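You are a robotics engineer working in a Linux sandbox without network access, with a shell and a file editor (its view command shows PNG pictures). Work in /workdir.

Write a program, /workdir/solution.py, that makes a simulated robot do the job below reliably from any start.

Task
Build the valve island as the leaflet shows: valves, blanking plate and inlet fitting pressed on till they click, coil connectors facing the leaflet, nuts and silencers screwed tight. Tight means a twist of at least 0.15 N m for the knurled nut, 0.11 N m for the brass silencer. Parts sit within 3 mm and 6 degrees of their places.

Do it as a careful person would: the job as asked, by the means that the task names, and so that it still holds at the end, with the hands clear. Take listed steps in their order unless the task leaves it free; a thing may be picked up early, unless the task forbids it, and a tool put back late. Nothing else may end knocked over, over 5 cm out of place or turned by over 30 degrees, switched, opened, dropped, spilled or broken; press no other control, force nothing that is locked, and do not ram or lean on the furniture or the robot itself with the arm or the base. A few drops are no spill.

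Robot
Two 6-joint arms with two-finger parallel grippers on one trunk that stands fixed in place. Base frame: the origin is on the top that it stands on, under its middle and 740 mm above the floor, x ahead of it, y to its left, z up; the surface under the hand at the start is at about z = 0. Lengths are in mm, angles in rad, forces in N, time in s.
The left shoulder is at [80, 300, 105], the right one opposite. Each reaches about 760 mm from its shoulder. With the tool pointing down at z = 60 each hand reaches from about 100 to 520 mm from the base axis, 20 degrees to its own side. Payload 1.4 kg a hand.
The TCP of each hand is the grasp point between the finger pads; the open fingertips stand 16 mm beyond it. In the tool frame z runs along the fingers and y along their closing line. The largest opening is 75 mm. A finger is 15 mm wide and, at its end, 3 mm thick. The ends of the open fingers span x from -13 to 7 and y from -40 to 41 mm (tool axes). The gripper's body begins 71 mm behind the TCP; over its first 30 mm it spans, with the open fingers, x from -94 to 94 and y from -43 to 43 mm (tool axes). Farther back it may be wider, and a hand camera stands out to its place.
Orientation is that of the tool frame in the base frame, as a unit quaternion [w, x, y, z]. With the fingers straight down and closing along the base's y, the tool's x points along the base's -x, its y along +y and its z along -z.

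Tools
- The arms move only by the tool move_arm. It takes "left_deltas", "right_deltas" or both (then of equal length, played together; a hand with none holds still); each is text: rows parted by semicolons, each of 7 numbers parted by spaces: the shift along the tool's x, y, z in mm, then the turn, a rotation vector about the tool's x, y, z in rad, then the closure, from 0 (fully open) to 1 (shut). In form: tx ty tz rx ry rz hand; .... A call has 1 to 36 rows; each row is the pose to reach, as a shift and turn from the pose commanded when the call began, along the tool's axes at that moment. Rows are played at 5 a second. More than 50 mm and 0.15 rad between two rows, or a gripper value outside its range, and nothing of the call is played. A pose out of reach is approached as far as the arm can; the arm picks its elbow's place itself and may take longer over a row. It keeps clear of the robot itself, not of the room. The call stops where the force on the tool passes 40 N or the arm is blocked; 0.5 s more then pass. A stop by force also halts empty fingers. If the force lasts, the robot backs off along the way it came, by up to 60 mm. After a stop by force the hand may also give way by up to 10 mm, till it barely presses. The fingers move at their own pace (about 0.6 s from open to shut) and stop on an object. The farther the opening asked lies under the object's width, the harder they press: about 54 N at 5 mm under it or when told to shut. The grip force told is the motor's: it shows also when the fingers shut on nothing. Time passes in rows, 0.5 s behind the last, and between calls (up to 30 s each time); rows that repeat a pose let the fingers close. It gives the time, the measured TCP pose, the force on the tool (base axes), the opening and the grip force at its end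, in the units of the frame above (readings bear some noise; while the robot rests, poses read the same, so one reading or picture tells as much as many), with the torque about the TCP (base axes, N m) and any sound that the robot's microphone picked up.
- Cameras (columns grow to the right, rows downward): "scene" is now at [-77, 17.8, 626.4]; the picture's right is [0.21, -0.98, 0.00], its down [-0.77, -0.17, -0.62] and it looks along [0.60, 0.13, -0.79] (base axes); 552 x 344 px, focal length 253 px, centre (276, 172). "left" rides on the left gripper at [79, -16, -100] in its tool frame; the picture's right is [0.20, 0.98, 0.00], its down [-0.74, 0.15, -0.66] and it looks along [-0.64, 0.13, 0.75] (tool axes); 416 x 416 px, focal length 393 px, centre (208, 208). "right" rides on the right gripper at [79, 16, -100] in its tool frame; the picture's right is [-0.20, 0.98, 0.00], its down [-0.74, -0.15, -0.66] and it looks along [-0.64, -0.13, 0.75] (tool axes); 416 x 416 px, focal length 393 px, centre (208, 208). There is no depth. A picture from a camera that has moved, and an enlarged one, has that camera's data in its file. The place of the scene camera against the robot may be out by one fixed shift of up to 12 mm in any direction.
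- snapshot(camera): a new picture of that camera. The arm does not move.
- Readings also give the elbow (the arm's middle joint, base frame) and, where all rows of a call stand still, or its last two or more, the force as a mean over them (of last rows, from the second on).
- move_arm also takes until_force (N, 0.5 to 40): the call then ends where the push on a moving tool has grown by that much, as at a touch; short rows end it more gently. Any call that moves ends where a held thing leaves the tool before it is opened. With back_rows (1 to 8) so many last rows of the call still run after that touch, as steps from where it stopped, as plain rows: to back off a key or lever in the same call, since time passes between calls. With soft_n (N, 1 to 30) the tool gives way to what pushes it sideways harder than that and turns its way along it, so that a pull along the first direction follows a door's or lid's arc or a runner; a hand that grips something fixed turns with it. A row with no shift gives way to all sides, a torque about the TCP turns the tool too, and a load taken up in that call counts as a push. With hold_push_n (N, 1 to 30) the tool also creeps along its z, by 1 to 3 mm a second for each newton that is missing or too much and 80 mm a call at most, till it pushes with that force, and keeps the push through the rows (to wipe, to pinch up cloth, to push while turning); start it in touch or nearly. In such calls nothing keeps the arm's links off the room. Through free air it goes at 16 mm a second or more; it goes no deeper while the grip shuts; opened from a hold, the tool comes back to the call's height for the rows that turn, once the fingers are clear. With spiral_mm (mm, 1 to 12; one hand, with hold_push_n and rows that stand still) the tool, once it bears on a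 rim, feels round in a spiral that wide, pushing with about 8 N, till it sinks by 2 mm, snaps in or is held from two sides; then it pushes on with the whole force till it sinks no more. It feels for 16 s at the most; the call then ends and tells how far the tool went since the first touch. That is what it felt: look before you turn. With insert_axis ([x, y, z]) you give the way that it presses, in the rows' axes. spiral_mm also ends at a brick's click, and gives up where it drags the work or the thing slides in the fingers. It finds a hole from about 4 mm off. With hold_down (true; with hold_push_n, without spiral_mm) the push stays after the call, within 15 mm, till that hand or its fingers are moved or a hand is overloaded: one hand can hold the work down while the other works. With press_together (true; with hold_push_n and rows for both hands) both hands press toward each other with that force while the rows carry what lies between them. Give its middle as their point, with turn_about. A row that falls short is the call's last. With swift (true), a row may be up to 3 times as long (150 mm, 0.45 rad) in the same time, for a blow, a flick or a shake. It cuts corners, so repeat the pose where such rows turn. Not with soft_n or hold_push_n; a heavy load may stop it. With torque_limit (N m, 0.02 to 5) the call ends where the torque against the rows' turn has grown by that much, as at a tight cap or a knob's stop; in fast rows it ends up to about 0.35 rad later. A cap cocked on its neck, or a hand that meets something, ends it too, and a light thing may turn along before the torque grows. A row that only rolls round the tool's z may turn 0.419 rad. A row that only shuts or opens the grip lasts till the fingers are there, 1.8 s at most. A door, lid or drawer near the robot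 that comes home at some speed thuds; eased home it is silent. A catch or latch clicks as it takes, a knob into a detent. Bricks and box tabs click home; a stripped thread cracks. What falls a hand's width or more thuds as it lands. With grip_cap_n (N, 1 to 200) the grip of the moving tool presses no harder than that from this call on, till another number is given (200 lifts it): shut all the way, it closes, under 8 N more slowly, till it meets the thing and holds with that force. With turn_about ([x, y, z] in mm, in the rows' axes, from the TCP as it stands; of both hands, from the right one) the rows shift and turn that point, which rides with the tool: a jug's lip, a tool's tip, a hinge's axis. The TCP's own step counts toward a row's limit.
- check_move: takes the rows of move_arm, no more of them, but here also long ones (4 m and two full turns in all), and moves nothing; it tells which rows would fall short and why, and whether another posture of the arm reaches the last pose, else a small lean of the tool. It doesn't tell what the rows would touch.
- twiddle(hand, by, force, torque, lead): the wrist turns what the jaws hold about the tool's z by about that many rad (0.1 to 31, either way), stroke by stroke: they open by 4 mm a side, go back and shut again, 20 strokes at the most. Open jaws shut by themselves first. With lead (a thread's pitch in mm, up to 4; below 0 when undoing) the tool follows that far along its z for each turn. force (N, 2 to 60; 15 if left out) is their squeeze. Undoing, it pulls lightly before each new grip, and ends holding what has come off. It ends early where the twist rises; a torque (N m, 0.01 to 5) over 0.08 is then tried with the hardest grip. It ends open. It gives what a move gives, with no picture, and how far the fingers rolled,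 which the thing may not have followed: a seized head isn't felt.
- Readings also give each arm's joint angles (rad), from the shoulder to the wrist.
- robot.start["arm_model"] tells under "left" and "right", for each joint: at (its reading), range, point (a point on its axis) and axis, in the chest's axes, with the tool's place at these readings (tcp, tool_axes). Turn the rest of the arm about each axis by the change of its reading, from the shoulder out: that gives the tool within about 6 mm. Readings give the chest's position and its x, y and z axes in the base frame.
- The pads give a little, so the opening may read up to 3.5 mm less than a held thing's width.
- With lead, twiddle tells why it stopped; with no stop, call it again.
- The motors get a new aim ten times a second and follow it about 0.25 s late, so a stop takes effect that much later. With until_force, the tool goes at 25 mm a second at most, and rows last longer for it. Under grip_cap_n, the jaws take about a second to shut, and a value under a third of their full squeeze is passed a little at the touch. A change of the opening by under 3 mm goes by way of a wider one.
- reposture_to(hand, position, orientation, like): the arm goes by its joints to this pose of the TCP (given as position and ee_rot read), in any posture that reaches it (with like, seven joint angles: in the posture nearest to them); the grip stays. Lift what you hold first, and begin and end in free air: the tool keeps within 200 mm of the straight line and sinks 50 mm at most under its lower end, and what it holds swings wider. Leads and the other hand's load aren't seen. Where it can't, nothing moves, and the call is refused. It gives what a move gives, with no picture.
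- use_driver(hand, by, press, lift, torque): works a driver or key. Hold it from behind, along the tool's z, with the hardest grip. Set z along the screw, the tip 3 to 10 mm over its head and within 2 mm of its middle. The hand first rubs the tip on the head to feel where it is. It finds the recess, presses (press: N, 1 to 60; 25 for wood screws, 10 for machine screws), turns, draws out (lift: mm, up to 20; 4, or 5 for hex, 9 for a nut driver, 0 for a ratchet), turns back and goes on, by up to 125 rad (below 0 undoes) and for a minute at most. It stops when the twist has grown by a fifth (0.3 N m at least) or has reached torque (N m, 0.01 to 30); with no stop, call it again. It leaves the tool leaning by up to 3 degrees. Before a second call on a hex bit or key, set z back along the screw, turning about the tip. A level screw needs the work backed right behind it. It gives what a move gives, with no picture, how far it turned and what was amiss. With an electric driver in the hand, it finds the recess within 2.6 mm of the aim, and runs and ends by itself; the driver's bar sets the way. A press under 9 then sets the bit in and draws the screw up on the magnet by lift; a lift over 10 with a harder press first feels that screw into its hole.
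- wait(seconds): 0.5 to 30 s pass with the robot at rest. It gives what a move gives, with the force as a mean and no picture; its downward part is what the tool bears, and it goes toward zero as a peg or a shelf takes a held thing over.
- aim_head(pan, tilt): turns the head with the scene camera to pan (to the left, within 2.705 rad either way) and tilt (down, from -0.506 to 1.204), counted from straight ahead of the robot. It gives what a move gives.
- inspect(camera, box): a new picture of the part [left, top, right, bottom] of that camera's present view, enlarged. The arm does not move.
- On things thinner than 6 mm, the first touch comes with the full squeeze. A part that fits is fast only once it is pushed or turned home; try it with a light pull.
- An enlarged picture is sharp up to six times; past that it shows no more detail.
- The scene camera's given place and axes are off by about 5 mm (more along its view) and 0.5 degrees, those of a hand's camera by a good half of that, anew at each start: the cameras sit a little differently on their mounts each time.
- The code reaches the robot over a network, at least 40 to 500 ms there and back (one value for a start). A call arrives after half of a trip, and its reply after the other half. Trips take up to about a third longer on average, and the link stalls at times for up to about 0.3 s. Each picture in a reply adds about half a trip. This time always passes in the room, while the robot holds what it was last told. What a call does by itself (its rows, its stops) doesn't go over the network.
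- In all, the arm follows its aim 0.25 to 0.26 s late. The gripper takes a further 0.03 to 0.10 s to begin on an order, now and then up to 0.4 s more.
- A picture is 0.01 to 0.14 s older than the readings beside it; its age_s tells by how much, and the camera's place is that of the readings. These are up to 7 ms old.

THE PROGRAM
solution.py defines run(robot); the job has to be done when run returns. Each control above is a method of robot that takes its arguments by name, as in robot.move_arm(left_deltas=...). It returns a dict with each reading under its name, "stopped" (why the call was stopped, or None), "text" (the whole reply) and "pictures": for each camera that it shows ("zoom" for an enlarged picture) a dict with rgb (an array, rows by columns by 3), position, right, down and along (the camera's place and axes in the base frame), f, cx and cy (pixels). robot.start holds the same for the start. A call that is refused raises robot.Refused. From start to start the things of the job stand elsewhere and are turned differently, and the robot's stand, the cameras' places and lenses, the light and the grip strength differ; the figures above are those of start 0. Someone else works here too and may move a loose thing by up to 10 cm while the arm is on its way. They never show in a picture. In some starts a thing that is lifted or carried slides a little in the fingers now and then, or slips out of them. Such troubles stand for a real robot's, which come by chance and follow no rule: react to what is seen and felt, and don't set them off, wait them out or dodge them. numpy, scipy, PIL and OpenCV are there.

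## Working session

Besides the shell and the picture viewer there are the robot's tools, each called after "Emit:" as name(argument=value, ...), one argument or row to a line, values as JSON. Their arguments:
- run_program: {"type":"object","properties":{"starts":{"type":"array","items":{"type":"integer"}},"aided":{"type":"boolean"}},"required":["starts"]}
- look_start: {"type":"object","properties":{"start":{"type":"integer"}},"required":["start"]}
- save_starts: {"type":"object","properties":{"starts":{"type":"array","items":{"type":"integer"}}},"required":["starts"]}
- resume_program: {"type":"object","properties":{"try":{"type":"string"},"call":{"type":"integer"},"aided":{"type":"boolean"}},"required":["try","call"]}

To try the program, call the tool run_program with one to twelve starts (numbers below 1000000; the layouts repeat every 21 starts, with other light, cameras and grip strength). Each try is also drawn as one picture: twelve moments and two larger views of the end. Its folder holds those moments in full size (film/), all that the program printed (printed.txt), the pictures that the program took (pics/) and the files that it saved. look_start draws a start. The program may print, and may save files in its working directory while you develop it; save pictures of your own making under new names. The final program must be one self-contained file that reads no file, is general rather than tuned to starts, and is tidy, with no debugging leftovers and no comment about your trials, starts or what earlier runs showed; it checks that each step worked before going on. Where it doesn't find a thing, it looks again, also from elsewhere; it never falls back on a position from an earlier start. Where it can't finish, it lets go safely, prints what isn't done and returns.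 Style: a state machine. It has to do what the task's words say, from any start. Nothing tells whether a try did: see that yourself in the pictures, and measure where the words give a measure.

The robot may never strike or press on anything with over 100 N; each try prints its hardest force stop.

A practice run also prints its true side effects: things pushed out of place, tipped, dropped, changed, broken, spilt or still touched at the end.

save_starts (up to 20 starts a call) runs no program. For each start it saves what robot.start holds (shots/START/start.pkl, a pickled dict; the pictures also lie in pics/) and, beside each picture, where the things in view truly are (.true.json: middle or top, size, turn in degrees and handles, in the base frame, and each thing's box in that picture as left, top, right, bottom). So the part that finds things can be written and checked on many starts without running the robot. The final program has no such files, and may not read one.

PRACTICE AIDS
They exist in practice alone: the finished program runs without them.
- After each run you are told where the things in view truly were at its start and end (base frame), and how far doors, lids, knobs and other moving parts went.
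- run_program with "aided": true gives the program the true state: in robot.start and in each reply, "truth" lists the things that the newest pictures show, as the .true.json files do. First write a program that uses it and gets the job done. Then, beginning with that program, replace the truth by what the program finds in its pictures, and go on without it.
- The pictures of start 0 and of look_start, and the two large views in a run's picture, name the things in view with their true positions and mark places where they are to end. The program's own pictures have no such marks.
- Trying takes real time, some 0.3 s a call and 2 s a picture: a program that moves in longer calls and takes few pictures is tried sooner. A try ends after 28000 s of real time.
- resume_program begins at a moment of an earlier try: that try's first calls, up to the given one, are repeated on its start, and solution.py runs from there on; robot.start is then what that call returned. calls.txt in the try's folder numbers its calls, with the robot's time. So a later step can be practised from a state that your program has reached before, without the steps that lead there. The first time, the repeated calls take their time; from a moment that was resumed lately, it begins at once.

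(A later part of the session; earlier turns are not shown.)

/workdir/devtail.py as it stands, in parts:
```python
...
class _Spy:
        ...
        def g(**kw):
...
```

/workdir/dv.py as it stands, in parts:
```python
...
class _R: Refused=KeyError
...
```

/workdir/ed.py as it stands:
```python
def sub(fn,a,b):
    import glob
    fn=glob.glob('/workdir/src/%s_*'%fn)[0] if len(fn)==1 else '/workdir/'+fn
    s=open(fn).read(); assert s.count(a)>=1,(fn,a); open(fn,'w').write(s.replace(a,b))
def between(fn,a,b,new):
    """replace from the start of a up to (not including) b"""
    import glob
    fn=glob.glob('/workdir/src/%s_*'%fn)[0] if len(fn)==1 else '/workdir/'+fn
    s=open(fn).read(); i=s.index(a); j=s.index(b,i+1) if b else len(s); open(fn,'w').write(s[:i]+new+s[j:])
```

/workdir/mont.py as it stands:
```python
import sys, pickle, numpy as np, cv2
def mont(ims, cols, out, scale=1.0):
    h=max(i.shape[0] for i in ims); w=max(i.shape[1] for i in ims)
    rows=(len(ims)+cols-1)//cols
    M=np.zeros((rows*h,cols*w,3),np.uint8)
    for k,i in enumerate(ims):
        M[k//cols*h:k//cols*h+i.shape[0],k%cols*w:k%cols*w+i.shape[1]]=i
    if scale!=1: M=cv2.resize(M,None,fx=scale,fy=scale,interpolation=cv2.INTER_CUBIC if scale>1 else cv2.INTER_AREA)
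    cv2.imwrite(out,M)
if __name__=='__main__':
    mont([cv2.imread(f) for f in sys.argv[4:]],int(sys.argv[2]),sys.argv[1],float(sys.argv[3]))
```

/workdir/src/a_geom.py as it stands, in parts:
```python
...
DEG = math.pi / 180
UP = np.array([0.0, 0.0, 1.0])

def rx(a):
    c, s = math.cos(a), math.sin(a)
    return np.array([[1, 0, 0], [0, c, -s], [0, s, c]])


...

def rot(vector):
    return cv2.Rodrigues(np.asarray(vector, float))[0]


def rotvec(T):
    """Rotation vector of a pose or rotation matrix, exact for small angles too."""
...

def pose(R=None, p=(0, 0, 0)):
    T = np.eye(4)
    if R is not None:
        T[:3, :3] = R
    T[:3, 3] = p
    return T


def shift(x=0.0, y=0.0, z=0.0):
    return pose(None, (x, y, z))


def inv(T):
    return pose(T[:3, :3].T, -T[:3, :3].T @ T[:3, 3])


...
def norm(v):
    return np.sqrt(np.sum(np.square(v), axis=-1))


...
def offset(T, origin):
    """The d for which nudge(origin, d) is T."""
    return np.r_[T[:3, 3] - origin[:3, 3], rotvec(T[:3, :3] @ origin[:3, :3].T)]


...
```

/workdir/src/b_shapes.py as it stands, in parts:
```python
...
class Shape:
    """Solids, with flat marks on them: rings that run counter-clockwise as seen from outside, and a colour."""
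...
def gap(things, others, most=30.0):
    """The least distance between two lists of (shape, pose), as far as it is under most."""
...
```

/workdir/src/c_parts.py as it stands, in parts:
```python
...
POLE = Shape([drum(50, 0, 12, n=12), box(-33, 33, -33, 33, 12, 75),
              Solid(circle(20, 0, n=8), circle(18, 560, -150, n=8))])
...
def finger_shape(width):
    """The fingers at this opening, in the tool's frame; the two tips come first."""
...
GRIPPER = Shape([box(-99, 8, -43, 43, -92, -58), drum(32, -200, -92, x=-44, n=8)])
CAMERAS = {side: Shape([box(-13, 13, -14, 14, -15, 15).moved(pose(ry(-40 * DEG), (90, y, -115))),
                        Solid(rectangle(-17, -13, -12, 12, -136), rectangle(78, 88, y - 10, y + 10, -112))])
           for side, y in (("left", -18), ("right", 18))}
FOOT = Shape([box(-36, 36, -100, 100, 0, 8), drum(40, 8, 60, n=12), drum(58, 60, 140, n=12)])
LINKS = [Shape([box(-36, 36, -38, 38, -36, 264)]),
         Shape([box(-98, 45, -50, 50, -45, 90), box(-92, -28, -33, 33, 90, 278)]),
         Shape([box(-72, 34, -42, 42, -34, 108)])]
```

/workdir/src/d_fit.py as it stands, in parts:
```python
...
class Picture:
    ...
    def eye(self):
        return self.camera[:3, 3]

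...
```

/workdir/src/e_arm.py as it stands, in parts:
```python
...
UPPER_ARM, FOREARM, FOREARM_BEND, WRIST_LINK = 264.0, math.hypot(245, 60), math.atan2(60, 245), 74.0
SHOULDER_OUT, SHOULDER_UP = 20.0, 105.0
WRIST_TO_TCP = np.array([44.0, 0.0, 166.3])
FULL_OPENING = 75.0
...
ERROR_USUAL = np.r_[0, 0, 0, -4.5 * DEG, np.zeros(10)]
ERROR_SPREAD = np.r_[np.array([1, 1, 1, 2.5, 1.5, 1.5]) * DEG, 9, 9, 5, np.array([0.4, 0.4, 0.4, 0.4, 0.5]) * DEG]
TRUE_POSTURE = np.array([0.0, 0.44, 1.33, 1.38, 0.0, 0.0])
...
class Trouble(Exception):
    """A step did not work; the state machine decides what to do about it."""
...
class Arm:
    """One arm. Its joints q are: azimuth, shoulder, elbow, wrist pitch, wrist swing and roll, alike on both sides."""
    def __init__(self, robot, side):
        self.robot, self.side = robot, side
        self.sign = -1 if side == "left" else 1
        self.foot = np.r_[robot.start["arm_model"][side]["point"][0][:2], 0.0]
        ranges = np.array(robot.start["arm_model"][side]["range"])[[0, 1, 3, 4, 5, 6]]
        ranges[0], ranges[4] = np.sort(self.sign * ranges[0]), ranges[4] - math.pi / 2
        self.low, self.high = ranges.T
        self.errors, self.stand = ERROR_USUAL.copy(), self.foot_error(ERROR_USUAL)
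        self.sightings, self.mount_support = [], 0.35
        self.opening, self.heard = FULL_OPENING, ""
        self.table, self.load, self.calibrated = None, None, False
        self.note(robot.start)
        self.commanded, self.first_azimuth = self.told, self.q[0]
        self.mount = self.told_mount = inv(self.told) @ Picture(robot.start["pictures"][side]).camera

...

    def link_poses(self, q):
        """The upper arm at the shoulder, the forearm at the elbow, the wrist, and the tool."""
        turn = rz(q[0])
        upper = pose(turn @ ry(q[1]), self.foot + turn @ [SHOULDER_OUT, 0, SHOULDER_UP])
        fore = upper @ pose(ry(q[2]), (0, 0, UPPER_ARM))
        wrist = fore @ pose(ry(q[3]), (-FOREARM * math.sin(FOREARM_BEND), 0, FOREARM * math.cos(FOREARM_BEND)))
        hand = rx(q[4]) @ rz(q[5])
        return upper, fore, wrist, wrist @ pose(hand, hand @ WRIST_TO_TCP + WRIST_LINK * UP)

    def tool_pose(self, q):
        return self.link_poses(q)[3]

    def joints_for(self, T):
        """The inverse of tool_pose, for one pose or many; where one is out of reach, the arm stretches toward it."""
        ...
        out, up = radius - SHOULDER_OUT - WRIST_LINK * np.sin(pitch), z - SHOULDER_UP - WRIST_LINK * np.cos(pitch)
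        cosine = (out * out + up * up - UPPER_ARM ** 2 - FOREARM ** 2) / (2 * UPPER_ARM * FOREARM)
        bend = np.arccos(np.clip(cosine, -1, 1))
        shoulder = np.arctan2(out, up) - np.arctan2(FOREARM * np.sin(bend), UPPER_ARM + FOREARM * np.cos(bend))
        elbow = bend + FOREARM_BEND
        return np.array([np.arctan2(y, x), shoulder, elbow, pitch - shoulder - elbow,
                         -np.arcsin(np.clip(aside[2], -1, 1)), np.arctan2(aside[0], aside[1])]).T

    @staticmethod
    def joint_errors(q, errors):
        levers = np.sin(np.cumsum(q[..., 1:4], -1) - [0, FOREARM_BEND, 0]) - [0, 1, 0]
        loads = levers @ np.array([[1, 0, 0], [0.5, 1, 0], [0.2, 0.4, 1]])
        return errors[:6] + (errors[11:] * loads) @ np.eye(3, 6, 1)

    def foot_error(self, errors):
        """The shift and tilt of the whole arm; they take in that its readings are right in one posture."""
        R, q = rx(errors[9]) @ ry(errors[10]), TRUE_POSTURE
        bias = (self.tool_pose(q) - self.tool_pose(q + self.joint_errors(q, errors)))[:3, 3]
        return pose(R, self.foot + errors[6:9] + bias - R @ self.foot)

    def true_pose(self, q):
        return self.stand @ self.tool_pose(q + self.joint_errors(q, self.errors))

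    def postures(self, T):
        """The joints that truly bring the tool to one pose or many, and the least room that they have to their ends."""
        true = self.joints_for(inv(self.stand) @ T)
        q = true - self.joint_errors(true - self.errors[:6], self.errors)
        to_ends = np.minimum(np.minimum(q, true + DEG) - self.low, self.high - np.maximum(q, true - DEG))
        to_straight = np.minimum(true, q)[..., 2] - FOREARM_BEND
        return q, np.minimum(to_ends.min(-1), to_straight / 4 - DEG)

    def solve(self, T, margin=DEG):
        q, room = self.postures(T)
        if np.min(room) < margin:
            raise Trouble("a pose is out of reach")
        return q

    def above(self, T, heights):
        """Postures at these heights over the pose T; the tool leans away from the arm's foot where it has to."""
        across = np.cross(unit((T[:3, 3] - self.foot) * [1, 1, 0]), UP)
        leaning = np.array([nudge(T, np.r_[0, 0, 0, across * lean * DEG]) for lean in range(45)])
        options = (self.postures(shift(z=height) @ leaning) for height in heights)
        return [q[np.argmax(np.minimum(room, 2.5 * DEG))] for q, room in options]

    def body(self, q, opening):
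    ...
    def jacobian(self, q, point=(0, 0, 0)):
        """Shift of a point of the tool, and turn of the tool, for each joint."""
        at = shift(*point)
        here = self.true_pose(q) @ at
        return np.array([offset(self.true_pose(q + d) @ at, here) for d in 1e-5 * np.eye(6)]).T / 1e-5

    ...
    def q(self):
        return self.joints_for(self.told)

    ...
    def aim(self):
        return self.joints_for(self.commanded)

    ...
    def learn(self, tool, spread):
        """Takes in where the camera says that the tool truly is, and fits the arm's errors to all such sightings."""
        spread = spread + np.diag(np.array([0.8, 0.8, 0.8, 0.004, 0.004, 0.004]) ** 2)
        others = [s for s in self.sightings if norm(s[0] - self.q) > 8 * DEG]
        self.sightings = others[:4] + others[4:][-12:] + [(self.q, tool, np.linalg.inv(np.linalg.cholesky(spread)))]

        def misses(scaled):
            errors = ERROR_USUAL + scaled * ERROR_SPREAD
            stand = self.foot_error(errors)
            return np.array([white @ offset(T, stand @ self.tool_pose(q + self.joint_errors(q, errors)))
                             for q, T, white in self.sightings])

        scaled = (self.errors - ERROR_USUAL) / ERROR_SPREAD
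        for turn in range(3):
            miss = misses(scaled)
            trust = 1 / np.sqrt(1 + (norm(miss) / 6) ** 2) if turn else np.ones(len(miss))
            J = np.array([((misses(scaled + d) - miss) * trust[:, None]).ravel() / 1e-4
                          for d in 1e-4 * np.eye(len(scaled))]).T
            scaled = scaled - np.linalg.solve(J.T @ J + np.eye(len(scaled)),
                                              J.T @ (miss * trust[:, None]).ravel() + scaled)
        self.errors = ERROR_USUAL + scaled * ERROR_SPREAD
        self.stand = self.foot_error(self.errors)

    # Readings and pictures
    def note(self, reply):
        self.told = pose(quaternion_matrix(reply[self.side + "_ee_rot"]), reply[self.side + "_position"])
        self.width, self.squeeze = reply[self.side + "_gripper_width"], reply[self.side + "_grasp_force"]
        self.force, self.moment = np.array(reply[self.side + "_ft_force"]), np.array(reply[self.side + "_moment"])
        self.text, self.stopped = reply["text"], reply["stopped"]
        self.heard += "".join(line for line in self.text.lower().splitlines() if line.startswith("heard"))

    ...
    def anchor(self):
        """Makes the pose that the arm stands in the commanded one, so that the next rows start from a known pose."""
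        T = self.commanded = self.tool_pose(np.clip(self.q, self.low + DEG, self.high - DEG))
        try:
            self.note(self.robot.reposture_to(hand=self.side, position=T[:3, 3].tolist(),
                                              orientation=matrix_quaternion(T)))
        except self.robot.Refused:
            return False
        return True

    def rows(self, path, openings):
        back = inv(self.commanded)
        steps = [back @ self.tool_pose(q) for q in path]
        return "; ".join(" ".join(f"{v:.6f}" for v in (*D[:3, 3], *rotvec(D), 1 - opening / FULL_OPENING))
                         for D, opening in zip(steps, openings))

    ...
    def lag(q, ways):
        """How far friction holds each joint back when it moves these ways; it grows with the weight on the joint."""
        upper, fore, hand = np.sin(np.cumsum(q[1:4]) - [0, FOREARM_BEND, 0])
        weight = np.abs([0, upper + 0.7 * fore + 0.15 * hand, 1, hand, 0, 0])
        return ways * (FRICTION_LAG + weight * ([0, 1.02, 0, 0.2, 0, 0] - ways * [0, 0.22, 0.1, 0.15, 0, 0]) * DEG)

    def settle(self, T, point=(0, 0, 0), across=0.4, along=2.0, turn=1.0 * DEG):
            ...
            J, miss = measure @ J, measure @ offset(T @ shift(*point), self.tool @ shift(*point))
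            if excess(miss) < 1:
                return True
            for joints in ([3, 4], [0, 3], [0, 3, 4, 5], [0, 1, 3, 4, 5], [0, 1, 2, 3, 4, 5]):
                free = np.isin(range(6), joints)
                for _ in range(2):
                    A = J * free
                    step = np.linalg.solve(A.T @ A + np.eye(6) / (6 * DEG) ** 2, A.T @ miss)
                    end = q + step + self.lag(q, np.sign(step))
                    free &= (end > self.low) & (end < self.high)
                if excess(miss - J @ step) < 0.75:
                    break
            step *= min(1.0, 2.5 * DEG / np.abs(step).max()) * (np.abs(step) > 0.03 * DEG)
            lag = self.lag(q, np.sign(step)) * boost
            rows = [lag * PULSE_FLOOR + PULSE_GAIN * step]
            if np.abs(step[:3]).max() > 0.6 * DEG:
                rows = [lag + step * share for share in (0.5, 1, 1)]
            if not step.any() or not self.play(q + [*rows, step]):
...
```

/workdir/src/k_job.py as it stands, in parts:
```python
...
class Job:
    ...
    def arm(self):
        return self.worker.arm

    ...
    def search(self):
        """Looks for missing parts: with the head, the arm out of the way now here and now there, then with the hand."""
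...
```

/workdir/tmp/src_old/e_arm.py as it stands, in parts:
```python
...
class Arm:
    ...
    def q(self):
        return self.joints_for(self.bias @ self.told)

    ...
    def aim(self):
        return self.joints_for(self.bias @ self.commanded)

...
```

```bash
cd /workdir && bash lg 034_start12 0 100
```

```text
== 0 t0 FIND_MANIFOLD 
manifold (0.75 0.93)
rack (0.99 0.99 0.38) [-97.9 124.1 0.1]
== 8 t7 READ_LEAFLET 
GO aim 20.00 31.00 83.76 10.00 -0.00 -0.00 | end -0.32 1.39 -0.54 0.50 0.84 0.52 | later -0.28 1.38 -0.56 0.52 0.87 0.54 | read 32.37 83.31 10.43 [2.2 -4.5 -10.9]
AZ aim 45.00 31.00 83.76 10.00 0.00 0.00 | end -0.07 -0.06 1.71 -0.47 -0.29 0.07 | later -0.04 -0.03 1.59 -0.38 -0.27 0.08 | read 31.00 85.31 9.63 [-3.9 -3.3 -10.2]
AZ aim 70.00 31.00 83.76 10.00 0.00 0.00 | end -0.10 -1.24 0.95 -0.55 -0.54 -0.15 | later -0.08 -1.10 0.62 -0.28 -0.53 -0.16 | read 29.91 84.40 9.68 [-1.2 -1.4 7.0]
AZ aim 45.00 31.00 83.76 10.00 0.00 0.00 | end 0.15 1.06 -1.21 0.88 0.14 0.08 | later 0.10 1.07 -1.19 0.85 0.10 0.05 | read 32.09 82.62 10.89 [1.0 2.0 -4.2]
AZ aim 20.00 31.00 83.76 10.00 -0.00 -0.00 | end 0.13 1.49 -0.79 1.08 0.43 0.44 | later 0.10 1.47 -0.75 1.07 0.40 0.42 | read 32.49 83.02 11.00 [-0.4 0.0 -11.9]
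ST aim 20.00 32.50 83.76 10.00 -0.00 0.00 | end 0.09 0.04 -0.41 0.56 0.36 0.31 | later 0.08 0.03 -0.38 0.53 0.35 0.30 | read 32.49 83.42 10.49 [-0.1 -0.1 0.8]
ST aim 20.00 31.00 83.76 10.00 -0.00 -0.00 | end 0.07 0.23 0.02 0.06 0.08 0.30 | later 0.05 0.28 -0.03 0.21 0.05 0.32 | read 31.28 83.71 10.20 [-0.7 0.4 -3.1]
ST aim 20.00 27.00 91.76 6.00 -0.00 0.00 | end 0.06 0.08 0.23 -0.00 0.07 0.30 | later 0.05 0.08 0.25 -0.03 0.06 0.29 | read 27.10 91.79 6.19 [-1.1 0.2 -2.5]
ST aim 20.00 31.00 83.76 10.00 -0.00 -0.00 | end 0.09 -0.35 0.94 -0.80 0.19 0.34 | later 0.09 -0.36 0.91 -0.76 0.19 0.34 | read 30.71 84.63 9.22 [-1.4 0.1 -0.9]
GO aim 20.00 46.00 53.76 25.00 0.00 0.00 | end 0.17 -1.06 -0.64 -0.89 0.19 0.19 | later 0.16 -0.95 -0.85 -0.64 0.17 0.21 | read 44.98 52.88 24.29 [2.8 2.5 18.5]
AZ aim 45.00 46.00 53.76 25.00 0.00 0.00 | end -0.06 -1.33 1.09 -0.84 -0.55 -0.11 | later -0.13 -1.26 0.91 -0.69 -0.67 -0.16 | read 44.69 54.77 24.18 [-1.0 -0.5 8.9]
AZ aim 70.00 46.00 53.76 25.00 0.00 -0.00 | end -0.19 -1.29 0.97 -0.57 -0.60 -0.31 | later -0.17 -1.39 1.19 -0.79 -0.69 -0.31 | read 44.69 54.77 24.29 [-0.5 -1.5 8.5]
AZ aim 45.00 46.00 53.76 25.00 0.00 0.00 | end 0.21 1.46 0.17 0.28 0.15 -0.13 | later 0.14 1.47 0.05 0.40 0.09 -0.18 | read 47.50 53.80 25.38 [-1.4 0.2 -17.2]
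AZ aim 20.00 46.00 53.76 25.00 0.00 0.00 | end 0.07 1.77 -0.78 1.00 0.67 0.28 | later 0.06 1.76 -0.79 1.02 0.67 0.28 | read 47.73 53.23 25.78 [0.1 -1.1 -16.0]
ST aim 20.00 47.50 53.76 25.00 0.00 0.00 | end 0.05 0.10 -0.95 0.72 0.63 0.23 | later 0.04 0.08 -0.91 0.69 0.62 0.23 | read 47.50 53.11 25.50 [0.9 -1.0 3.7]
ST aim 20.00 46.00 53.76 25.00 0.00 0.00 | end 0.02 0.19 -0.24 0.18 0.32 0.25 | later 0.01 0.18 -0.22 0.17 0.31 0.24 | read 46.29 53.40 25.32 [0.4 -0.5 -0.8]
ST aim 20.00 42.00 61.76 21.00 -0.00 0.00 | end 0.09 0.27 -0.74 0.96 0.28 0.24 | later 0.09 0.30 -0.77 0.96 0.28 0.23 | read 42.23 61.19 21.77 [-0.6 0.1 -0.3]
ST aim 20.00 46.00 53.76 25.00 0.00 0.00 | end 0.08 -0.44 0.98 -0.88 0.24 0.15 | later 0.08 -0.41 0.90 -0.83 0.24 0.15 | read 45.61 54.60 24.18 [-0.2 0.2 0.2]
GO aim 20.00 53.50 38.76 32.50 0.00 0.00 | end 0.07 0.63 -1.06 -0.02 0.30 0.24 | later 0.08 0.48 -0.52 -0.14 0.24 0.18 | read 54.09 37.99 32.60 [1.6 1.0 -1.1]
AZ aim 45.00 53.50 38.76 32.50 0.00 0.00 | end -0.36 -1.33 1.15 -0.93 -0.75 -0.18 | later -0.33 -1.39 1.23 -0.95 -0.72 -0.16 | read 52.20 39.88 31.68 [0.8 -1.7 9.1]
AZ aim 70.00 53.50 38.76 32.50 -0.00 0.00 | end -0.08 -1.31 0.88 -0.70 -0.38 -0.29 | later -0.05 -1.12 0.49 -0.39 -0.46 -0.32 | read 52.20 39.59 31.91 [-0.7 -0.4 9.9]
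AZ aim 45.00 53.50 38.76 32.50 0.00 0.00 | end 0.18 1.20 0.90 0.07 0.20 -0.02 | later 0.08 0.99 1.08 -0.27 0.13 -0.14 | read 54.49 39.82 32.31 [-1.1 -0.5 -18.0]
AZ aim 20.00 53.50 38.76 32.50 0.00 0.00 | end 0.10 1.78 -0.50 0.95 0.52 0.28 | later 0.12 1.64 -0.41 0.76 0.66 0.21 | read 55.18 38.27 33.17 [-0.5 -0.6 -17.4]
ST aim 20.00 55.00 38.76 32.50 0.00 0.00 | end 0.04 0.50 -1.61 1.17 0.43 0.20 | later 0.06 0.54 -1.72 1.23 0.45 0.21 | read 55.58 37.01 33.69 [0.4 -0.3 2.9]
ST aim 20.00 53.50 38.76 32.50 0.00 0.00 | end 0.04 0.04 0.42 0.04 0.24 0.21 | later 0.04 0.02 0.50 -0.03 0.24 0.21 | read 53.51 39.30 32.49 [-0.9 -0.4 -3.8]
ST aim 20.00 49.50 46.76 28.50 0.00 0.00 | end -0.04 0.16 -0.34 0.42 0.25 0.22 | later -0.00 0.21 -0.41 0.43 0.28 0.25 | read 49.79 46.12 29.11 [0.0 -0.7 -0.5]
ST aim 20.00 53.50 38.76 32.50 0.00 0.00 | end 0.04 -0.59 1.02 -0.79 0.16 0.28 | later 0.04 -0.70 1.24 -1.01 0.18 0.27 | read 53.00 39.71 31.68 [-0.1 0.1 1.6]
GO aim 20.00 58.50 28.76 37.50 -0.00 -0.00 | end 0.04 3.86 -4.11 3.44 0.15 0.23 | later 0.04 2.36 -2.34 1.86 0.13 0.24 | read 61.02 26.18 39.48 [-0.3 0.1 -15.0]
AZ aim 45.00 58.50 28.76 37.50 -0.00 -0.00 | end -0.17 -0.92 0.59 -0.69 -0.63 -0.06 | later -0.14 -1.16 1.14 -0.97 -0.65 -0.13 | read 57.52 29.62 36.73 [-0.1 0.2 7.7]
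AZ aim 70.00 58.50 28.76 37.50 -0.00 0.00 | end -0.07 -1.32 0.69 -0.52 -0.50 -0.32 | later 0.01 -1.33 0.54 -0.41 -0.46 -0.33 | read 57.18 29.22 37.13 [-1.4 -0.2 12.2]
AZ aim 45.00 58.50 28.76 37.50 -0.00 -0.00 | end -0.09 1.84 -0.02 1.23 0.07 -0.15 | later -0.15 1.80 -0.85 1.25 0.01 -0.09 | read 60.10 28.30 38.39 [0.3 -2.3 -17.6]
AZ aim 20.00 58.50 28.76 37.50 -0.00 -0.00 | end 0.08 1.10 -0.92 0.49 0.51 0.25 | later 0.05 1.34 -1.49 0.83 0.49 0.24 | read 59.70 27.67 37.99 [1.1 -0.3 -6.6]
ST aim 20.00 60.00 28.76 37.50 0.00 0.00 | end 0.03 0.36 -0.37 0.46 0.24 0.21 | later 0.05 0.39 -0.67 0.57 0.26 0.19 | read 60.39 28.07 37.99 [-0.3 -0.1 -1.3]
ST aim 20.00 58.50 28.76 37.50 -0.00 -0.00 | end 0.03 -1.21 2.87 -1.95 0.26 0.24 | later 0.01 -0.84 2.61 -1.44 0.27 0.26 | read 57.52 31.68 35.81 [-0.7 -0.8 -5.2]
ST aim 20.00 54.50 36.76 33.50 -0.00 -0.00 | end 0.00 -0.33 1.80 -1.00 0.11 0.24 | later -0.01 0.01 0.84 -0.38 0.10 0.23 | read 54.37 37.87 32.89 [-0.5 -0.4 -5.2]
ST aim 20.00 58.50 28.76 37.50 -0.00 -0.00 | end 0.01 0.92 -1.65 0.95 0.14 0.21 | later 0.01 1.15 -2.14 1.22 0.14 0.20 | read 59.59 26.81 38.50 [0.8 0.1 -1.0]
stopped by hook
```

```bash
cd /workdir && cat > tmp/e.py <<'E'
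from ed import *
between('a','def rx(a):','def rot(vector)','''def spin(axis, a):
    """The rotation about x, y or z (axis 0, 1 or 2) by an angle, or one for each of many angles."""
    i, j = (axis + 1) % 3, (axis + 2) % 3
    R = np.zeros(np.shape(a) + (3, 3))
    R[..., axis, axis] = 1
    R[..., i, i] = R[..., j, j] = np.cos(a)
    R[..., j, i] = np.sin(a)
    R[..., i, j] = -R[..., j, i]
    return R


rx, ry, rz = (functools.partial(spin, axis) for axis in range(3))


''')
between('a','def pose(R=None','def shift(','''def pose(R=np.eye(3), p=(0, 0, 0)):
    T = np.zeros(R.shape[:-2] + (4, 4))
    T[..., :3, :3], T[..., :3, 3], T[..., 3, 3] = R, p, 1
    return T


''')
sub('a','return pose(None, (x, y, z))','return pose(p=(x, y, z))')
sub('e','''        self.errors, self.stand = ERROR_USUAL.copy(), self.foot_error(ERROR_USUAL)
''','''        self.errors, self.bias, self.stand = ERROR_USUAL, self.reading_bias(ERROR_USUAL), self.foot_error(ERROR_USUAL)
''')
between('e','    def link_poses','    def tool_pose','''    def link_poses(self, q):
        """The upper arm at the shoulder, the forearm at the elbow, the wrist and the tool, for one posture or many."""
        azimuth, shoulder, elbow, pitch, swing, roll = np.transpose(q)
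        turn, hand = rz(azimuth), rx(swing) @ rz(roll)
        upper = pose(turn @ ry(shoulder), self.foot + turn @ [SHOULDER_OUT, 0, SHOULDER_UP])
        fore = upper @ pose(ry(elbow), (0, 0, UPPER_ARM))
        wrist = fore @ pose(ry(pitch), (-FOREARM * math.sin(FOREARM_BEND), 0, FOREARM * math.cos(FOREARM_BEND)))
        return upper, fore, wrist, wrist @ pose(hand, hand @ WRIST_TO_TCP + WRIST_LINK * UP)

''')
between('e','    def foot_error','    def solve','''    def foot_error(self, errors):
        R = rx(errors[9]) @ ry(errors[10])
        return pose(R, self.foot + errors[6:9] - R @ self.foot)

    def reading_bias(self, errors):
        """The shift from the tool's pose as the robot tells it to where the motors alone would put it."""
        q = TRUE_POSTURE
        return shift(*(self.tool_pose(q) - self.tool_pose(q + self.joint_errors(q, errors)))[:3, 3])

    def true_pose(self, q):
        return self.stand @ self.tool_pose(q + self.joint_errors(q, self.errors))

    def reckoned(self, q):
        """The joints as the robot reckons them; it is these that it keeps within their ranges and off itself."""
        return self.joints_for(inv(self.bias) @ self.tool_pose(q))

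    def rooms(self, q):
        """How far each joint is from its ends; for the elbow, the straight arm counts as one."""
        both = np.array([q + self.joint_errors(q, self.errors), self.reckoned(q)])
        rooms = np.minimum(both - self.low, self.high - both)
        rooms[..., 2] = np.minimum(rooms[..., 2], (both[..., 2] - FOREARM_BEND) / 4 - DEG)
        return rooms.min(0)

    def postures(self, T):
        """The joints that truly bring the tool to one pose or many, and the least room that they have to their ends."""
        true = self.joints_for(inv(self.stand) @ T)
        q = true - self.joint_errors(true - self.errors[:6], self.errors)
        return q, self.rooms(q).min(-1)

''')
sub('e','return self.joints_for(self.told)','return self.joints_for(self.bias @ self.told)')
sub('e','return self.joints_for(self.commanded)','return self.joints_for(self.bias @ self.commanded)')
between('e','        others = [s for s in self.sightings','        scaled = (self.errors','''        others = [s for s in self.sightings if norm(offset(s[0], self.told) * [1, 1, 1, 200, 200, 200]) > 30]
        self.sightings = others[:4] + others[4:][-12:] + [(self.told, tool, np.linalg.inv(np.linalg.cholesky(spread)))]
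        told, seen, whitening = zip(*self.sightings)

        def misses(scaled):
            errors = ERROR_USUAL + scaled * ERROR_SPREAD
            q = self.joints_for(self.reading_bias(errors) @ told)
            expected = self.foot_error(errors) @ self.tool_pose(q + self.joint_errors(q, errors))
            return np.array([white @ offset(a, b) for white, a, b in zip(whitening, seen, expected)])

''')
sub('e','        self.stand = self.foot_error(self.errors)\n','        self.bias, self.stand = self.reading_bias(self.errors), self.foot_error(self.errors)\n')
sub('e','T = self.commanded = self.tool_pose(np.clip(self.q, self.low + DEG, self.high - DEG))','T = self.commanded = self.tool_pose(np.clip(self.joints_for(self.told), self.low + DEG, self.high - DEG))')
sub('e','''        here = self.true_pose(q) @ at
        return np.array([offset(self.true_pose(q + d) @ at, here) for d in 1e-5 * np.eye(6)]).T / 1e-5''','''        here = self.true_pose(q) @ at
        return np.array([offset(T, here) for T in self.true_pose(q + 1e-5 * np.eye(6)) @ at]).T / 1e-5''')
between('e','    def rows(self','    @staticmethod\n    def lag','''    def rows(self, poses, openings):
        return "; ".join(" ".join(f"{v:.6f}" for v in (*D[:3, 3], *rotvec(D), 1 - opening / FULL_OPENING))
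                         for D, opening in zip(inv(self.commanded) @ poses, openings))

    def in_steps(self, path, pace=1):
        """The poses to command for a row of postures, with as many put between as the length of a row asks for."""
        steps, low = [self.commanded], np.maximum(self.low, (FOREARM_BEND + 5 * DEG) * np.eye(6)[2] - 9 * (1 - np.eye(6)[2]))
        for a, b in zip([self.aim, *path], path):
            n, excess = 0, 2.0
            while excess > 1:
                n = max(n + 1, int(n * excess))
                poses = self.tool_pose(self.reckoned(np.linspace(a, b, n + 1)).clip(low + 0.004, self.high - 0.004))
                moves = np.array([offset(B, A) for A, B in zip(poses, poses[1:])])
                excess = max(norm(moves[:, :3]).max() / 42, norm(moves[:, 3:]).max() / 0.13) / pace
            steps += list(poses[1:])
        return np.array(steps[1:])

    def play(self, path, opening=None, **options):
        """Commands a row of joint postures. False if the arm fell short."""
        steps = self.in_steps(path, 3 if options.get("swift") else 1)
        wanted = np.atleast_1d(self.opening if opening is None else opening).clip(0, FULL_OPENING)
        openings = np.r_[wanted, np.full(len(steps) - len(wanted), wanted[-1])]
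        for i in range(0, len(steps), 36):
            rows = self.rows(steps[i:i + 36], openings[i:i + 36])
            self.note(self.robot.move_arm(**{self.side + "_deltas": rows}, **options))
            self.commanded, self.opening = steps[i:i + 36][-1], float(openings[i:i + 36][-1])
            if self.stopped or "out of reach" in self.text:
                self.commanded = self.told
                if self.stopped:
                    raise Trouble(f"the {self.side} arm was stopped: {self.stopped}")
                return False
        return True

''')
sub('e','''        steps, low = [self.commanded], np.maximum(self.low, (FOREARM_BEND + 5 * DEG) * np.eye(6)[2] - 9 * (1 - np.eye(6)[2]))
''','''        steps = [self.commanded]
''')
sub('e','.clip(low + 0.004','.clip(self.low + 0.004')
sub('e','''        self.low, self.high = ranges.T
''','''        ranges[2, 0] = FOREARM_BEND + 4 * DEG
        self.low, self.high = ranges.T
''')
sub('e','''        rooms = np.minimum(both - self.low, self.high - both)
        rooms[..., 2] = np.minimum(rooms[..., 2], (both[..., 2] - FOREARM_BEND) / 4 - DEG)
        return rooms.min(0)''','''        return np.minimum((both - self.low) / [1, 1, 4, 1, 1, 1], self.high - both).min(0)''')
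sub('e','''"""How far each joint is from its ends; for the elbow, the straight arm counts as one."""''','''"""How far each joint is from its ends; the elbow needs more room toward the straight arm."""''')
sub('e','''                    end = q + step + self.lag(q, np.sign(step))
                    free &= (end > self.low) & (end < self.high)''','''                    free &= self.rooms(q + step + self.lag(q, np.sign(step))) > 0''')
E
./py tmp/e.py; cat > tmp/a.py <<'E'
exec(open("dv.py").read())
import re
_R.start=pickle.load(open('shots/13/start.pkl','rb')); D,side,oq=pickle.load(open('runs/033_start13/lim.pkl','rb'))
A=Arm(_R,side); O=Arm(_R,'left'); print(A.low/DEG,A.high/DEG)
def body(a,q,w=44):
    P=a.link_poses(q); return [(s,P[3]) for s in (finger_shape(w),GRIPPER,CAMERAS[a.side])]+list(zip(LINKS,P))[::-1]
ob=body(O,oq,75)+[(FOOT,shift(*O.foot))]
import collections
print(collections.Counter(re.sub(r'[\d.]+(, )?','',t)[:150] for _,t in D).most_common(12))
for p,t in D[:12]: print(t[:400])
E
./py tmp/a.py
```

```text
[-148.    -88.     17.76  -88.    -88.   -118.  ] [173. 118. 175.  88.  88. 118.]
[("right hand would fall short: row  (row : the arm would meet the robot's body; short by  mm and  rad; no clear posture reaches the last pose from here)", 165), ('right hand would fall short: row  (row : joint  at its end ( is at the shoulder); short by  mm and  rad; no clear posture reaches the last pose from h', 108), ('right hand would fall short: row  (row : the arm would meet the other arm; short by  mm and  rad; no clear posture reaches the last pose from here)', 22), ("right hand would fall short: row  (row : the arm would meet the robot's body; short by  mm and  rad; no clear posture reaches the last pose from here;", 17), ('right hand would fall short: row  (row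 : the arm would meet the other arm; short by  mm and  rad; no clear posture reaches the last pose from here; it', 7), ('every row is in reach', 5), ('right hand would fall short: row  (row : joint  at its end ( is at the shoulder); short by  mm and  rad; another posture of the arm reaches the last p', 4), ("right hand would fall short: row  (row : the arm can't take that pose from this posture; short by  mm and  rad; no clear posture reaches the last pose", 1), ("right hand would fall short: row  (row : the arm would meet the robot's body; short by  mm and  rad; another posture of the arm reaches the last pose)", 1)]
right hand would fall short: row 6, 7, 8, 9, 10, 11, 12, 13, 14, 15, 16, 17, 18, 19, 20, 21, 22, 23, 24, 25, 26, 27, 28, 29, 30, 31, 32 (row 6: the arm would meet the robot's body; short by 3.0 mm and 0.035 rad; no clear posture reaches the last pose from here)
right hand would fall short: row 9, 10, 11, 12, 13, 14, 15, 16, 17, 18, 19, 20, 21, 22, 23, 24, 25, 26, 27, 28, 29, 30, 31, 32 (row 9: joint 6 at its end (1 is at the shoulder); short by 59.0 mm and 3.089 rad; no clear posture reaches the last pose from here)
right hand would fall short: row 8, 9, 10, 11, 12, 13, 14, 15, 16, 17, 18, 19, 20, 21, 22, 23, 24, 25, 26, 27, 28, 29 (row 8: the arm would meet the other arm; short by 90.0 mm and 0.157 rad; no clear posture reaches the last pose from here)
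right hand would fall short: row 7, 8, 9, 10, 11, 12, 13, 14, 15, 16, 17, 18, 19, 20, 21, 22, 23, 24, 25, 26, 27 (row 7: the arm would meet the robot's body; short by 72.0 mm and 3.979 rad; no clear posture reaches the last pose from here)
right hand would fall short: row 8, 9, 10, 11, 12, 13, 14, 15, 16, 17, 18, 19, 20, 21, 22, 23, 24, 25, 26, 27, 28, 29, 30, 31, 32 (row 8: the arm would meet the robot's body; short by 123.0 mm and 0.192 rad; no clear posture reaches the last pose from here)
right hand would fall short: row 10, 11, 12, 13, 14, 15, 16, 17, 18, 19, 20, 21, 22, 23, 24, 25, 26, 27, 28, 29, 30, 31, 32 (row 10: the arm would meet the robot's body; short by 8.0 mm and 0.0 rad; no clear posture reaches the last pose from here)
right hand would fall short: row 8, 9, 10, 11, 12, 13, 21, 22, 23, 24, 25, 26, 27 (row 8: joint 6 at its end (1 is at the shoulder); short by 97.0 mm and 3.665 rad; no clear posture reaches the last pose from here)
right hand would fall short: row 25, 26, 27, 28, 29 (row 25: the arm would meet the robot's body; short by 9.0 mm and 0.0 rad; no clear posture reaches the last pose from here)
right hand would fall short: row 6, 7, 8, 9, 10, 11, 12, 13, 14, 15, 16, 17, 18, 19, 20, 21, 22, 23, 24, 25, 26, 27, 28, 29, 30, 31, 32 (row 6: joint 6 at its end (1 is at the shoulder); short by 72.0 mm and 2.723 rad; no clear posture reaches the last pose from here)
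right hand would fall short: row 9, 10, 11, 12, 13, 14, 15, 16, 17, 18, 19, 20, 21, 22, 23, 24, 25, 26, 27, 28, 29, 30, 31, 32 (row 9: the arm would meet the robot's body; short by 18.0 mm and 0.14 rad; no clear posture reaches the last pose from here)
right hand would fall short: row 7, 8, 9, 10, 11, 12, 13, 14, 15, 16, 17, 18, 19, 20, 21, 22, 23, 24 (row 7: joint 6 at its end (1 is at the shoulder); short by 41.0 mm and 2.286 rad; no clear posture reaches the last pose from here; it does with the tool turned by [0.244, 0.052, 0.052] rad about the base axes)
right hand would fall short: row 8, 9, 10, 11, 12, 13, 14, 15, 16, 17, 18, 19, 20, 21, 22, 23, 24, 25, 26 (row 8: joint 6 at its end (1 is at the shoulder); short by 23.0 mm and 2.339 rad; no clear posture reaches the last pose from here)
```

```bash
cd /workdir && cat >> tmp/a.py <<'E'
names=['fing','grip','cam','wrist','fore','upper']
T0=pose()
targets={'pfoot':[(Shape(POLE.solids[:1]),T0)],'pbox':[(Shape(POLE.solids[1:2]),T0)],'pole':[(Shape(POLE.solids[2:]),T0)],'plate':[(Shape(FOOT.solids[:1]),shift(*A.foot))],'foot':[(Shape(FOOT.solids[1:]),shift(*A.foot))],'other':ob}
def gaps(q):
    b=body(A,q); r={(n,k):gap([x],t,120) for n,x in zip(names,b) for k,t in targets.items() if not(n=='upper' and k in('foot','plate'))}
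    r.update({(n,'upper'):gap([x],[b[5]],120) for n,x in zip(names[:4],b)}); r[('cam','fore')]=gap([b[2]],[b[4]],120)
    return r
S=[]
for p,t in D:
    m=re.search(r'\(row (\d+): ([^;]*); short by ([\d.]+) mm and ([\d.]+)',t)
    if m and 'meet' in m[2] and int(m[1])>=10:
        i=int(m[1])-1; f=min(float(m[3])/10,1); q=p[i]*(1-f)+p[i-1]*f; g=gaps(q); k=sorted(g,key=g.get)[:3]
        S.append((k[0],'%s %s %s | '%(m[2][-5:],m[3],m[4])+' '.join('%s-%s %.0f'%(*a,g[a]) for a in k)+' '+str(A.tool_pose(q)[:3,3].round())+str((q/DEG).round())))
for s in sorted(S): print(s[1])
E
./py tmp/a.py | tail -n +15
```

```text
 body 10.0 0.0 | cam-foot -7 cam-upper -2 fing-plate 53 [  82. -481.   25.][-83. -16. 140.  46.  -4. -17.]
 body 13.0 0.0 | cam-foot -11 cam-upper 4 cam-plate 13 [ 238. -229.   13.][ 13. -44. 163.  24. -14. -15.]
 body 5.0 0.0 | cam-foot -3 cam-upper 9 cam-plate 20 [ 247. -360.   18.][-29. -43. 162.  24. -19. -20.]
 body 8.0 0.0 | cam-foot -4 cam-upper 1 cam-fore 54 [ 212. -421.   95.][-43. -36. 138.  49.  -8. -12.]
 body 8.0 0.0 | cam-fore 29 grip-plate 32 fing-plate 44 [ 216. -406.   30.][-68. -13. 146.  53. -23.  87.]
r arm 6.0 0.0 | cam-other -10 wrist-other -2 fing-other 7 [ 93. 221.  91.][ 75.  51.  45.  79. -22. 115.]
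 body 10.0 0.0 | cam-pbox -10 cam-pole 19 grip-pbox 22 [120.  61.   9.][ 84.  14. 117.  27.  14.  25.]
 body 11.0 0.0 | cam-pbox -0 cam-pole 16 cam-pfoot 47 [137. -63.  22.][ 77.   7. 120.  64.  21. 109.]
 body 11.0 0.0 | cam-pbox 11 cam-pole 15 cam-pfoot 41 [164.  70.  61.][ 82.  13. 107.  38.  28.  43.]
 body 4.0 0.0 | cam-pbox 2 fing-pbox 14 grip-pbox 15 [115.  32.  56.][ 93.  -3. 132.  18.  35.  37.]
 body 5.0 0.0 | cam-pbox 19 cam-pole 23 cam-fore 41 [155. -86.  68.][ 79.   0. 119.  72.  32. 103.]
 body 8.0 0.0 | cam-pbox 13 cam-pole 16 cam-fore 53 [141. -20.  12.][ 72.  13. 115.  53.  10.  74.]
 body 10.0 0.0 | cam-pole 11 cam-pbox 21 cam-fore 42 [140.  70.  93.][ 85.   7. 107.  38.  25.  35.]
 body 11.0 0.0 | cam-pole 13 cam-fore 54 cam-pbox 55 [129.  19.  84.][80. 13. 98. 65. 17. 65.]
 body 12.0 0.0 | cam-pole -2 cam-pbox 43 cam-fore 46 [132.  19.  95.][86. 12. 98. 68. 31. 79.]
 body 12.0 0.0 | cam-pole 10 cam-pbox 42 fing-pfoot 53 [112.   2.  48.][ 76.  16. 104.  62.   5.  64.]
 body 12.0 0.0 | cam-pole 6 cam-pbox 33 grip-pbox 49 [124.  -3.  42.][ 78.  11. 110.  55.  12.  54.]
 body 5.0 0.0 | cam-pole 14 cam-pbox 19 cam-fore 42 [155.  40.  96.][ 85.   4. 111.  42.  33.  46.]
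 body 6.0 0.0 | cam-pole 7 cam-pbox 28 cam-fore 43 [153. -11. 102.][ 84.   3. 108.  62.  35.  70.]
 body 7.0 0.0 | cam-pole -1 fing-pbox 3 wrist-pole 8 [66. -5. 46.][ 97.  17. 105.  73.  28. 109.]
 body 11.0 0.0 | cam-upper -9 fing-upper 14 fing-foot 15 [ 142. -301.   39.][-12.  -8. 140.  69.  -3.  10.]
 body 12.0 0.0 | cam-upper 12 fing-plate 12 cam-foot 28 [ -11. -415.   33.][-99.   6. 131.  68.  11. -27.]
 body 5.0 0.0 | cam-upper -3 fing-upper -2 fing-foot 5 [ 116. -243.   99.][ 35. -22. 131.  83.  -2.  12.]
 body 5.0 0.0 | cam-upper -6 fing-upper 29 cam-foot 33 [  60. -414.   95.][-90. -28. 132.  74.  -0.  -1.]
 body 6.0 0.0 | cam-upper -10 grip-upper -7 cam-foot 1 [ 174. -228.   44.][ 59. -56. 156.  55.  32.  43.]
 body 6.0 0.0 | cam-upper -3 cam-foot 1 cam-fore 52 [ -96. -446.   62.][-139.  -31.  144.   37.   -4.   -5.]
 body 7.0 0.0 | cam-upper -1 fing-plate 3 cam-foot 10 [  15. -414.   20.][-104.    5.  133.   64.    3.  -10.]
 body 7.0 0.0 | cam-upper -8 fing-upper 14 fing-foot 16 [  -6. -372.   81.][-121.  -11.  131.   79.    3.  -13.]
 body 8.0 0.0 | cam-upper 2 fing-upper 22 fing-foot 23 [ 150. -231.   47.][ 59.  -7. 136.  69.   7. -28.]
 body 9.0 0.0 | cam-upper 14 grip-pbox 15 fing-pbox 19 [110. -71.  12.][ 78.  -2. 132.  41.  -7. -28.]
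 body 11.0 0.0 | fing-foot 2 fing-upper 5 grip-foot 6 [ 135. -286.   18.][-24.  -1. 145.  64. -10.  21.]
 body 5.0 0.0 | fing-foot 15 grip-foot 19 fing-upper 20 [ 175. -365.   65.][-39. -29. 139.  76.   6. 107.]
 body 7.0 0.0 | fing-foot 14 fing-upper 15 grip-foot 18 [ 148. -384.   84.][-29. -31. 136.  79.  25.  89.]
 body 9.0 0.0 | fing-foot 4 fing-upper 7 grip-foot 7 [ 110. -195.   76.][ 75. -38. 140.  71.  20.  60.]
r arm 10.0 0.0 | fing-other 6 grip-other 6 wrist-other 14 [142. 220.  75.][85. 35. 75. 35. 19. 22.]
 body 10.0 0.0 | fing-pbox 11 grip-pbox 11 cam-pbox 19 [ 90. -53.  18.][ 86.   0. 128.  48.  18.  65.]
 body 11.0 0.0 | fing-pbox 5 grip-pbox 9 cam-pbox 9 [93. 62.  9.][ 86.  11. 122.  19.   3.   4.]
 body 3.0 0.0 | fing-pbox 10 grip-pole 36 fing-pole 39 [ 66. -34. 100.][80. 16. 95. 80. -5. 37.]
 body 3.0 0.0 | fing-pbox 12 grip-pbox 13 cam-pole 14 [ 78. -36.  39.][ 85.   4. 119.  56.  13.  65.]
 body 3.0 0.0 | fing-pbox 6 grip-pbox 11 cam-pbox 13 [91. -1. 48.][ 94.  -0. 124.  39.  29.  51.]
 body 5.0 0.0 | fing-pbox 19 fing-pfoot 23 grip-pbox 25 [93. 38. 40.][ 80.   3. 123.  28. -16. -25.]
 body 5.0 0.0 | fing-pbox 8 cam-pole 9 grip-pbox 10 [79. -3. 18.][ 82.  18. 109.  55.   3.  46.]
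 body 6.0 0.0 | fing-pbox 12 fing-pfoot 19 grip-pbox 20 [89. 28. 43.][ 85.  14. 106.  48.   2.   7.]
 body 7.0 0.0 | fing-pbox 15 cam-pole 31 fing-pole 34 [ 64. -16. 108.][84. 12. 95. 76.  1. 42.]
 body 7.0 0.0 | fing-pbox 4 cam-pole 34 grip-pole 36 [ 57. -56.  76.][ 77.  14. 105.  75. -10.  43.]
 body 8.0 0.0 | fing-pbox 13 fing-pfoot 20 cam-pole 25 [82. -0. 52.][ 84.  13. 107.  58.   6.  39.]
 body 8.0 0.0 | fing-pbox 7 fing-pole 25 cam-pole 28 [ 54. -53.  98.][ 91.  -3. 112.  68.  13.  61.]
 body 9.0 0.0 | fing-pbox 11 cam-plate 35 fing-pfoot 35 [ 77. -24.  76.][ 87. -27. 144.  20.   0.   0.]
 body 10.0 0.0 | fing-plate 24 fing-upper 27 grip-upper 30 [ 106. -445.   44.][-36. -16. 144.  63.  18. -71.]
 body 4.0 0.0 | fing-plate 2 fing-upper 8 grip-upper 10 [ 123. -216.   18.][ 11.  -1. 145.  62. -16.  36.]
 body 4.0 0.0 | fing-plate 23 fing-foot 36 grip-upper 38 [  41. -452.   33.][-117.   -9.  137.   61.   -6.   52.]
 body 5.0 0.0 | fing-plate 3 cam-upper 24 fing-foot 37 [  36. -423.   26.][-123.    9.  132.   67.  -11.   23.]
 body 6.0 0.0 | fing-plate 19 fing-upper 23 fing-foot 23 [ 102. -196.   43.][ 49. -11. 138.  67.  -5.  28.]
 body 7.0 0.0 | fing-plate 30 fing-upper 43 cam-fore 43 [ -36. -443.   39.][-90. -16. 144.  59.  19. -81.]
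 body 9.0 0.0 | fing-plate 26 fing-upper 32 fing-foot 34 [ 103. -458.   17.][-72. -19. 144.  51.  16.  63.]
 body 10.0 0.0 | fing-upper 17 grip-upper 20 fing-foot 24 [ 168. -368.   51.][-15. -25. 141.  74.  27. 101.]
 body 11.0 0.0 | fing-upper 11 fing-foot 13 cam-upper 19 [  77. -206.  103.][ 63. -17. 128.  84.  -4.  21.]
 body 11.0 0.0 | fing-upper 8 fing-foot 14 grip-foot 20 [ 105. -388.  100.][-80. -22. 130.  81.  -3.  29.]
 body 12.0 0.0 | fing-upper 17 grip-upper 18 fing-foot 22 [ -27. -393.   55.][-139.  -29.  141.   71.  -19.  -86.]
 body 4.0 0.0 | fing-upper -6 grip-foot -6 cam-foot -4 [  -9. -358.   72.][-132.  -51.  145.   71.   12.   30.]
 body 4.0 0.0 | fing-upper 17 grip-upper 17 fing-foot 22 [ -30. -395.   46.][-126.  -28.  143.   67.   21.   82.]
 body 4.0 0.0 | fing-upper 17 grip-upper 21 fing-foot 26 [ 193. -323.   36.][  8. -26. 145.  66.  -1. -89.]
 body 5.0 0.0 | fing-upper 20 fing-plate 24 grip-upper 24 [ 137. -423.   22.][-73. -23. 147.  59. -27. -85.]
 body 6.0 0.0 | fing-upper 10 grip-upper 16 fing-foot 19 [ 148. -386.   61.][-16. -26. 141.  72.   6. -70.]
 body 7.0 0.0 | fing-upper -6 grip-upper -3 grip-foot -1 [ -33. -363.   56.][-135.  -44.  147.   65.   18.   47.]
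 body 8.0 0.0 | fing-upper -13 fing-foot -9 cam-upper -6 [  67. -232.   94.][ 92. -58. 141.  79.   8.  18.]
 body 8.0 0.0 | fing-upper 10 fing-foot 11 grip-foot 13 [ -16. -387.   69.][-135.  -32.  139.   70.    9.   51.]
 body 9.0 0.0 | fing-upper 3 grip-upper 7 fing-foot 14 [ 166. -224.   27.][  -1.  -20.  149.   69.  -41. -109.]
 body 9.0 0.0 | fing-upper 9 fing-foot 9 cam-upper 16 [ 143. -237.  100.][ 43. -34. 133.  78.  -7. -44.]
 body 8.0 0.0 | grip-foot -4 grip-upper -0 fing-upper -0 [ 166. -248.   80.][ 61. -46. 144.  74.  37.  71.]
 body 11.0 0.0 | grip-other 6 wrist-other 11 fing-other 16 [165. 220.  28.][80. 35. 88. 17.  7.  7.]
 body 12.0 0.0 | grip-other 1 wrist-other 9 fing-other 10 [170. 226.  25.][80. 36. 87. 16.  7.  7.]
 body 13.0 0.0 | grip-other 5 fing-other 8 wrist-other 17 [149. 232.  47.][ 77.  35.  85.  19. -14. -13.]
 body 4.0 0.0 | grip-other 2 wrist-other 15 fing-other 16 [163. 228.  34.][79. 34. 90. 12.  2.  2.]
r arm 4.0 0.0 | grip-other -2 fing-other 14 wrist-other 16 [ 83. 188.  91.][88. 38. 62. 57.  6. 11.]
r arm 4.0 0.0 | grip-other -2 wrist-other 10 fing-other 12 [133. 207.  78.][81. 39. 65. 49. -4. -7.]
r arm 9.0 0.0 | grip-other -3 fing-other -2 wrist-other 24 [ 81. 225.  83.][88. 31. 82. 28.  0.  0.]
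 body 4.0 0.0 | grip-upper 33 fing-foot 34 fing-plate 35 [ 105. -442.   58.][-79. -22. 136.  67.   8.  70.]
 body 6.0 0.0 | grip-upper -7 fing-upper -6 grip-foot -5 [ 125. -214.   63.][ 72. -53. 149.  66.  22.  42.]
 body 7.0 0.0 | grip-upper 34 fing-upper 35 fing-foot 41 [  14. -437.   69.][-139.   -8.  132.   73.  -14.   48.]
 body 8.0 0.0 | grip-upper -2 fing-upper -2 grip-foot 4 [ -19. -402.   47.][-104.  -42.  150.   62.   31.   63.]
 body 8.0 0.0 | grip-upper 1 fing-foot 9 grip-foot 12 [ 146. -199.   17.][ 84. -31. 155.  58.  41.  86.]
 body 9.0 0.0 | grip-upper -9 grip-foot -3 wrist-foot 5 [ 173. -371.   34.][ 15. -39. 157.  63.  49.  85.]
 body 9.0 0.0 | grip-upper 12 fing-upper 13 fing-foot 16 [ 185. -329.   17.][-19. -27. 149.  59. -19. -79.]
 body 9.0 0.0 | grip-upper 13 fing-upper 13 fing-foot 15 [ 184. -332.   12.][-13. -26. 150.  57.  15.  74.]
 body 5.0 0.0 | wrist-other 19 cam-pole 20 fing-other 29 [102. 118.  21.][83. 43. 69. 66.  4. 28.]
r arm 10.0 0.0 | wrist-other 12 fing-other 35 fore-other 40 [111. 138.  50.][ 72.  48.  60.  80. -17.  81.]
r arm 10.0 0.0 | wrist-other 12 grip-other 23 fing-other 23 [118. 179. 101.][90. 46. 46. 78. 34. 66.]
r arm 11.0 0.0 | wrist-other 5 grip-other 12 fing-other 36 [200. 169.  31.][74. 40. 73. 45.  1.  3.]
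r arm 12.0 0.0 | wrist-other -5 cam-other 13 fore-other 22 [183. 199.  11.][ 65.  63.  41.  78. -22.  96.]
r arm 3.0 0.0 | wrist-other 7 grip-other 21 fing-other 31 [297. 226.  -1.][ 63.  54.  58.  35. -14. -18.]
r arm 5.0 0.0 | wrist-other 17 fing-other 33 fore-other 34 [ 85. 140.  46.][ 73.  48.  63.  78. -25.  79.]
r arm 5.0 0.0 | wrist-other 9 grip-other 12 fing-other 30 [153. 182.  73.][85. 44. 57. 65. 30. 56.]
r arm 7.0 0.0 | wrist-other 23 cam-other 33 grip-other 35 [ 71. 158.  97.][ 74.  47.  54.  85. -26.  88.]
r arm 7.0 0.0 | wrist-other 23 fing-other 40 fore-other 44 [185. 107.  14.][ 74.  43.  69.  63.  -2. -15.]
 body 11.0 0.0 | wrist-pole 5 cam-pbox 23 grip-pbox 24 [116. -74.  63.][ 99.  -8. 131.  58.  47.  85.]
 body 9.0 0.0 | wrist-pole -4 cam-pole -1 grip-pole 6 [57.  1. 85.][101.  18.  95.  84.  32. 113.]
```

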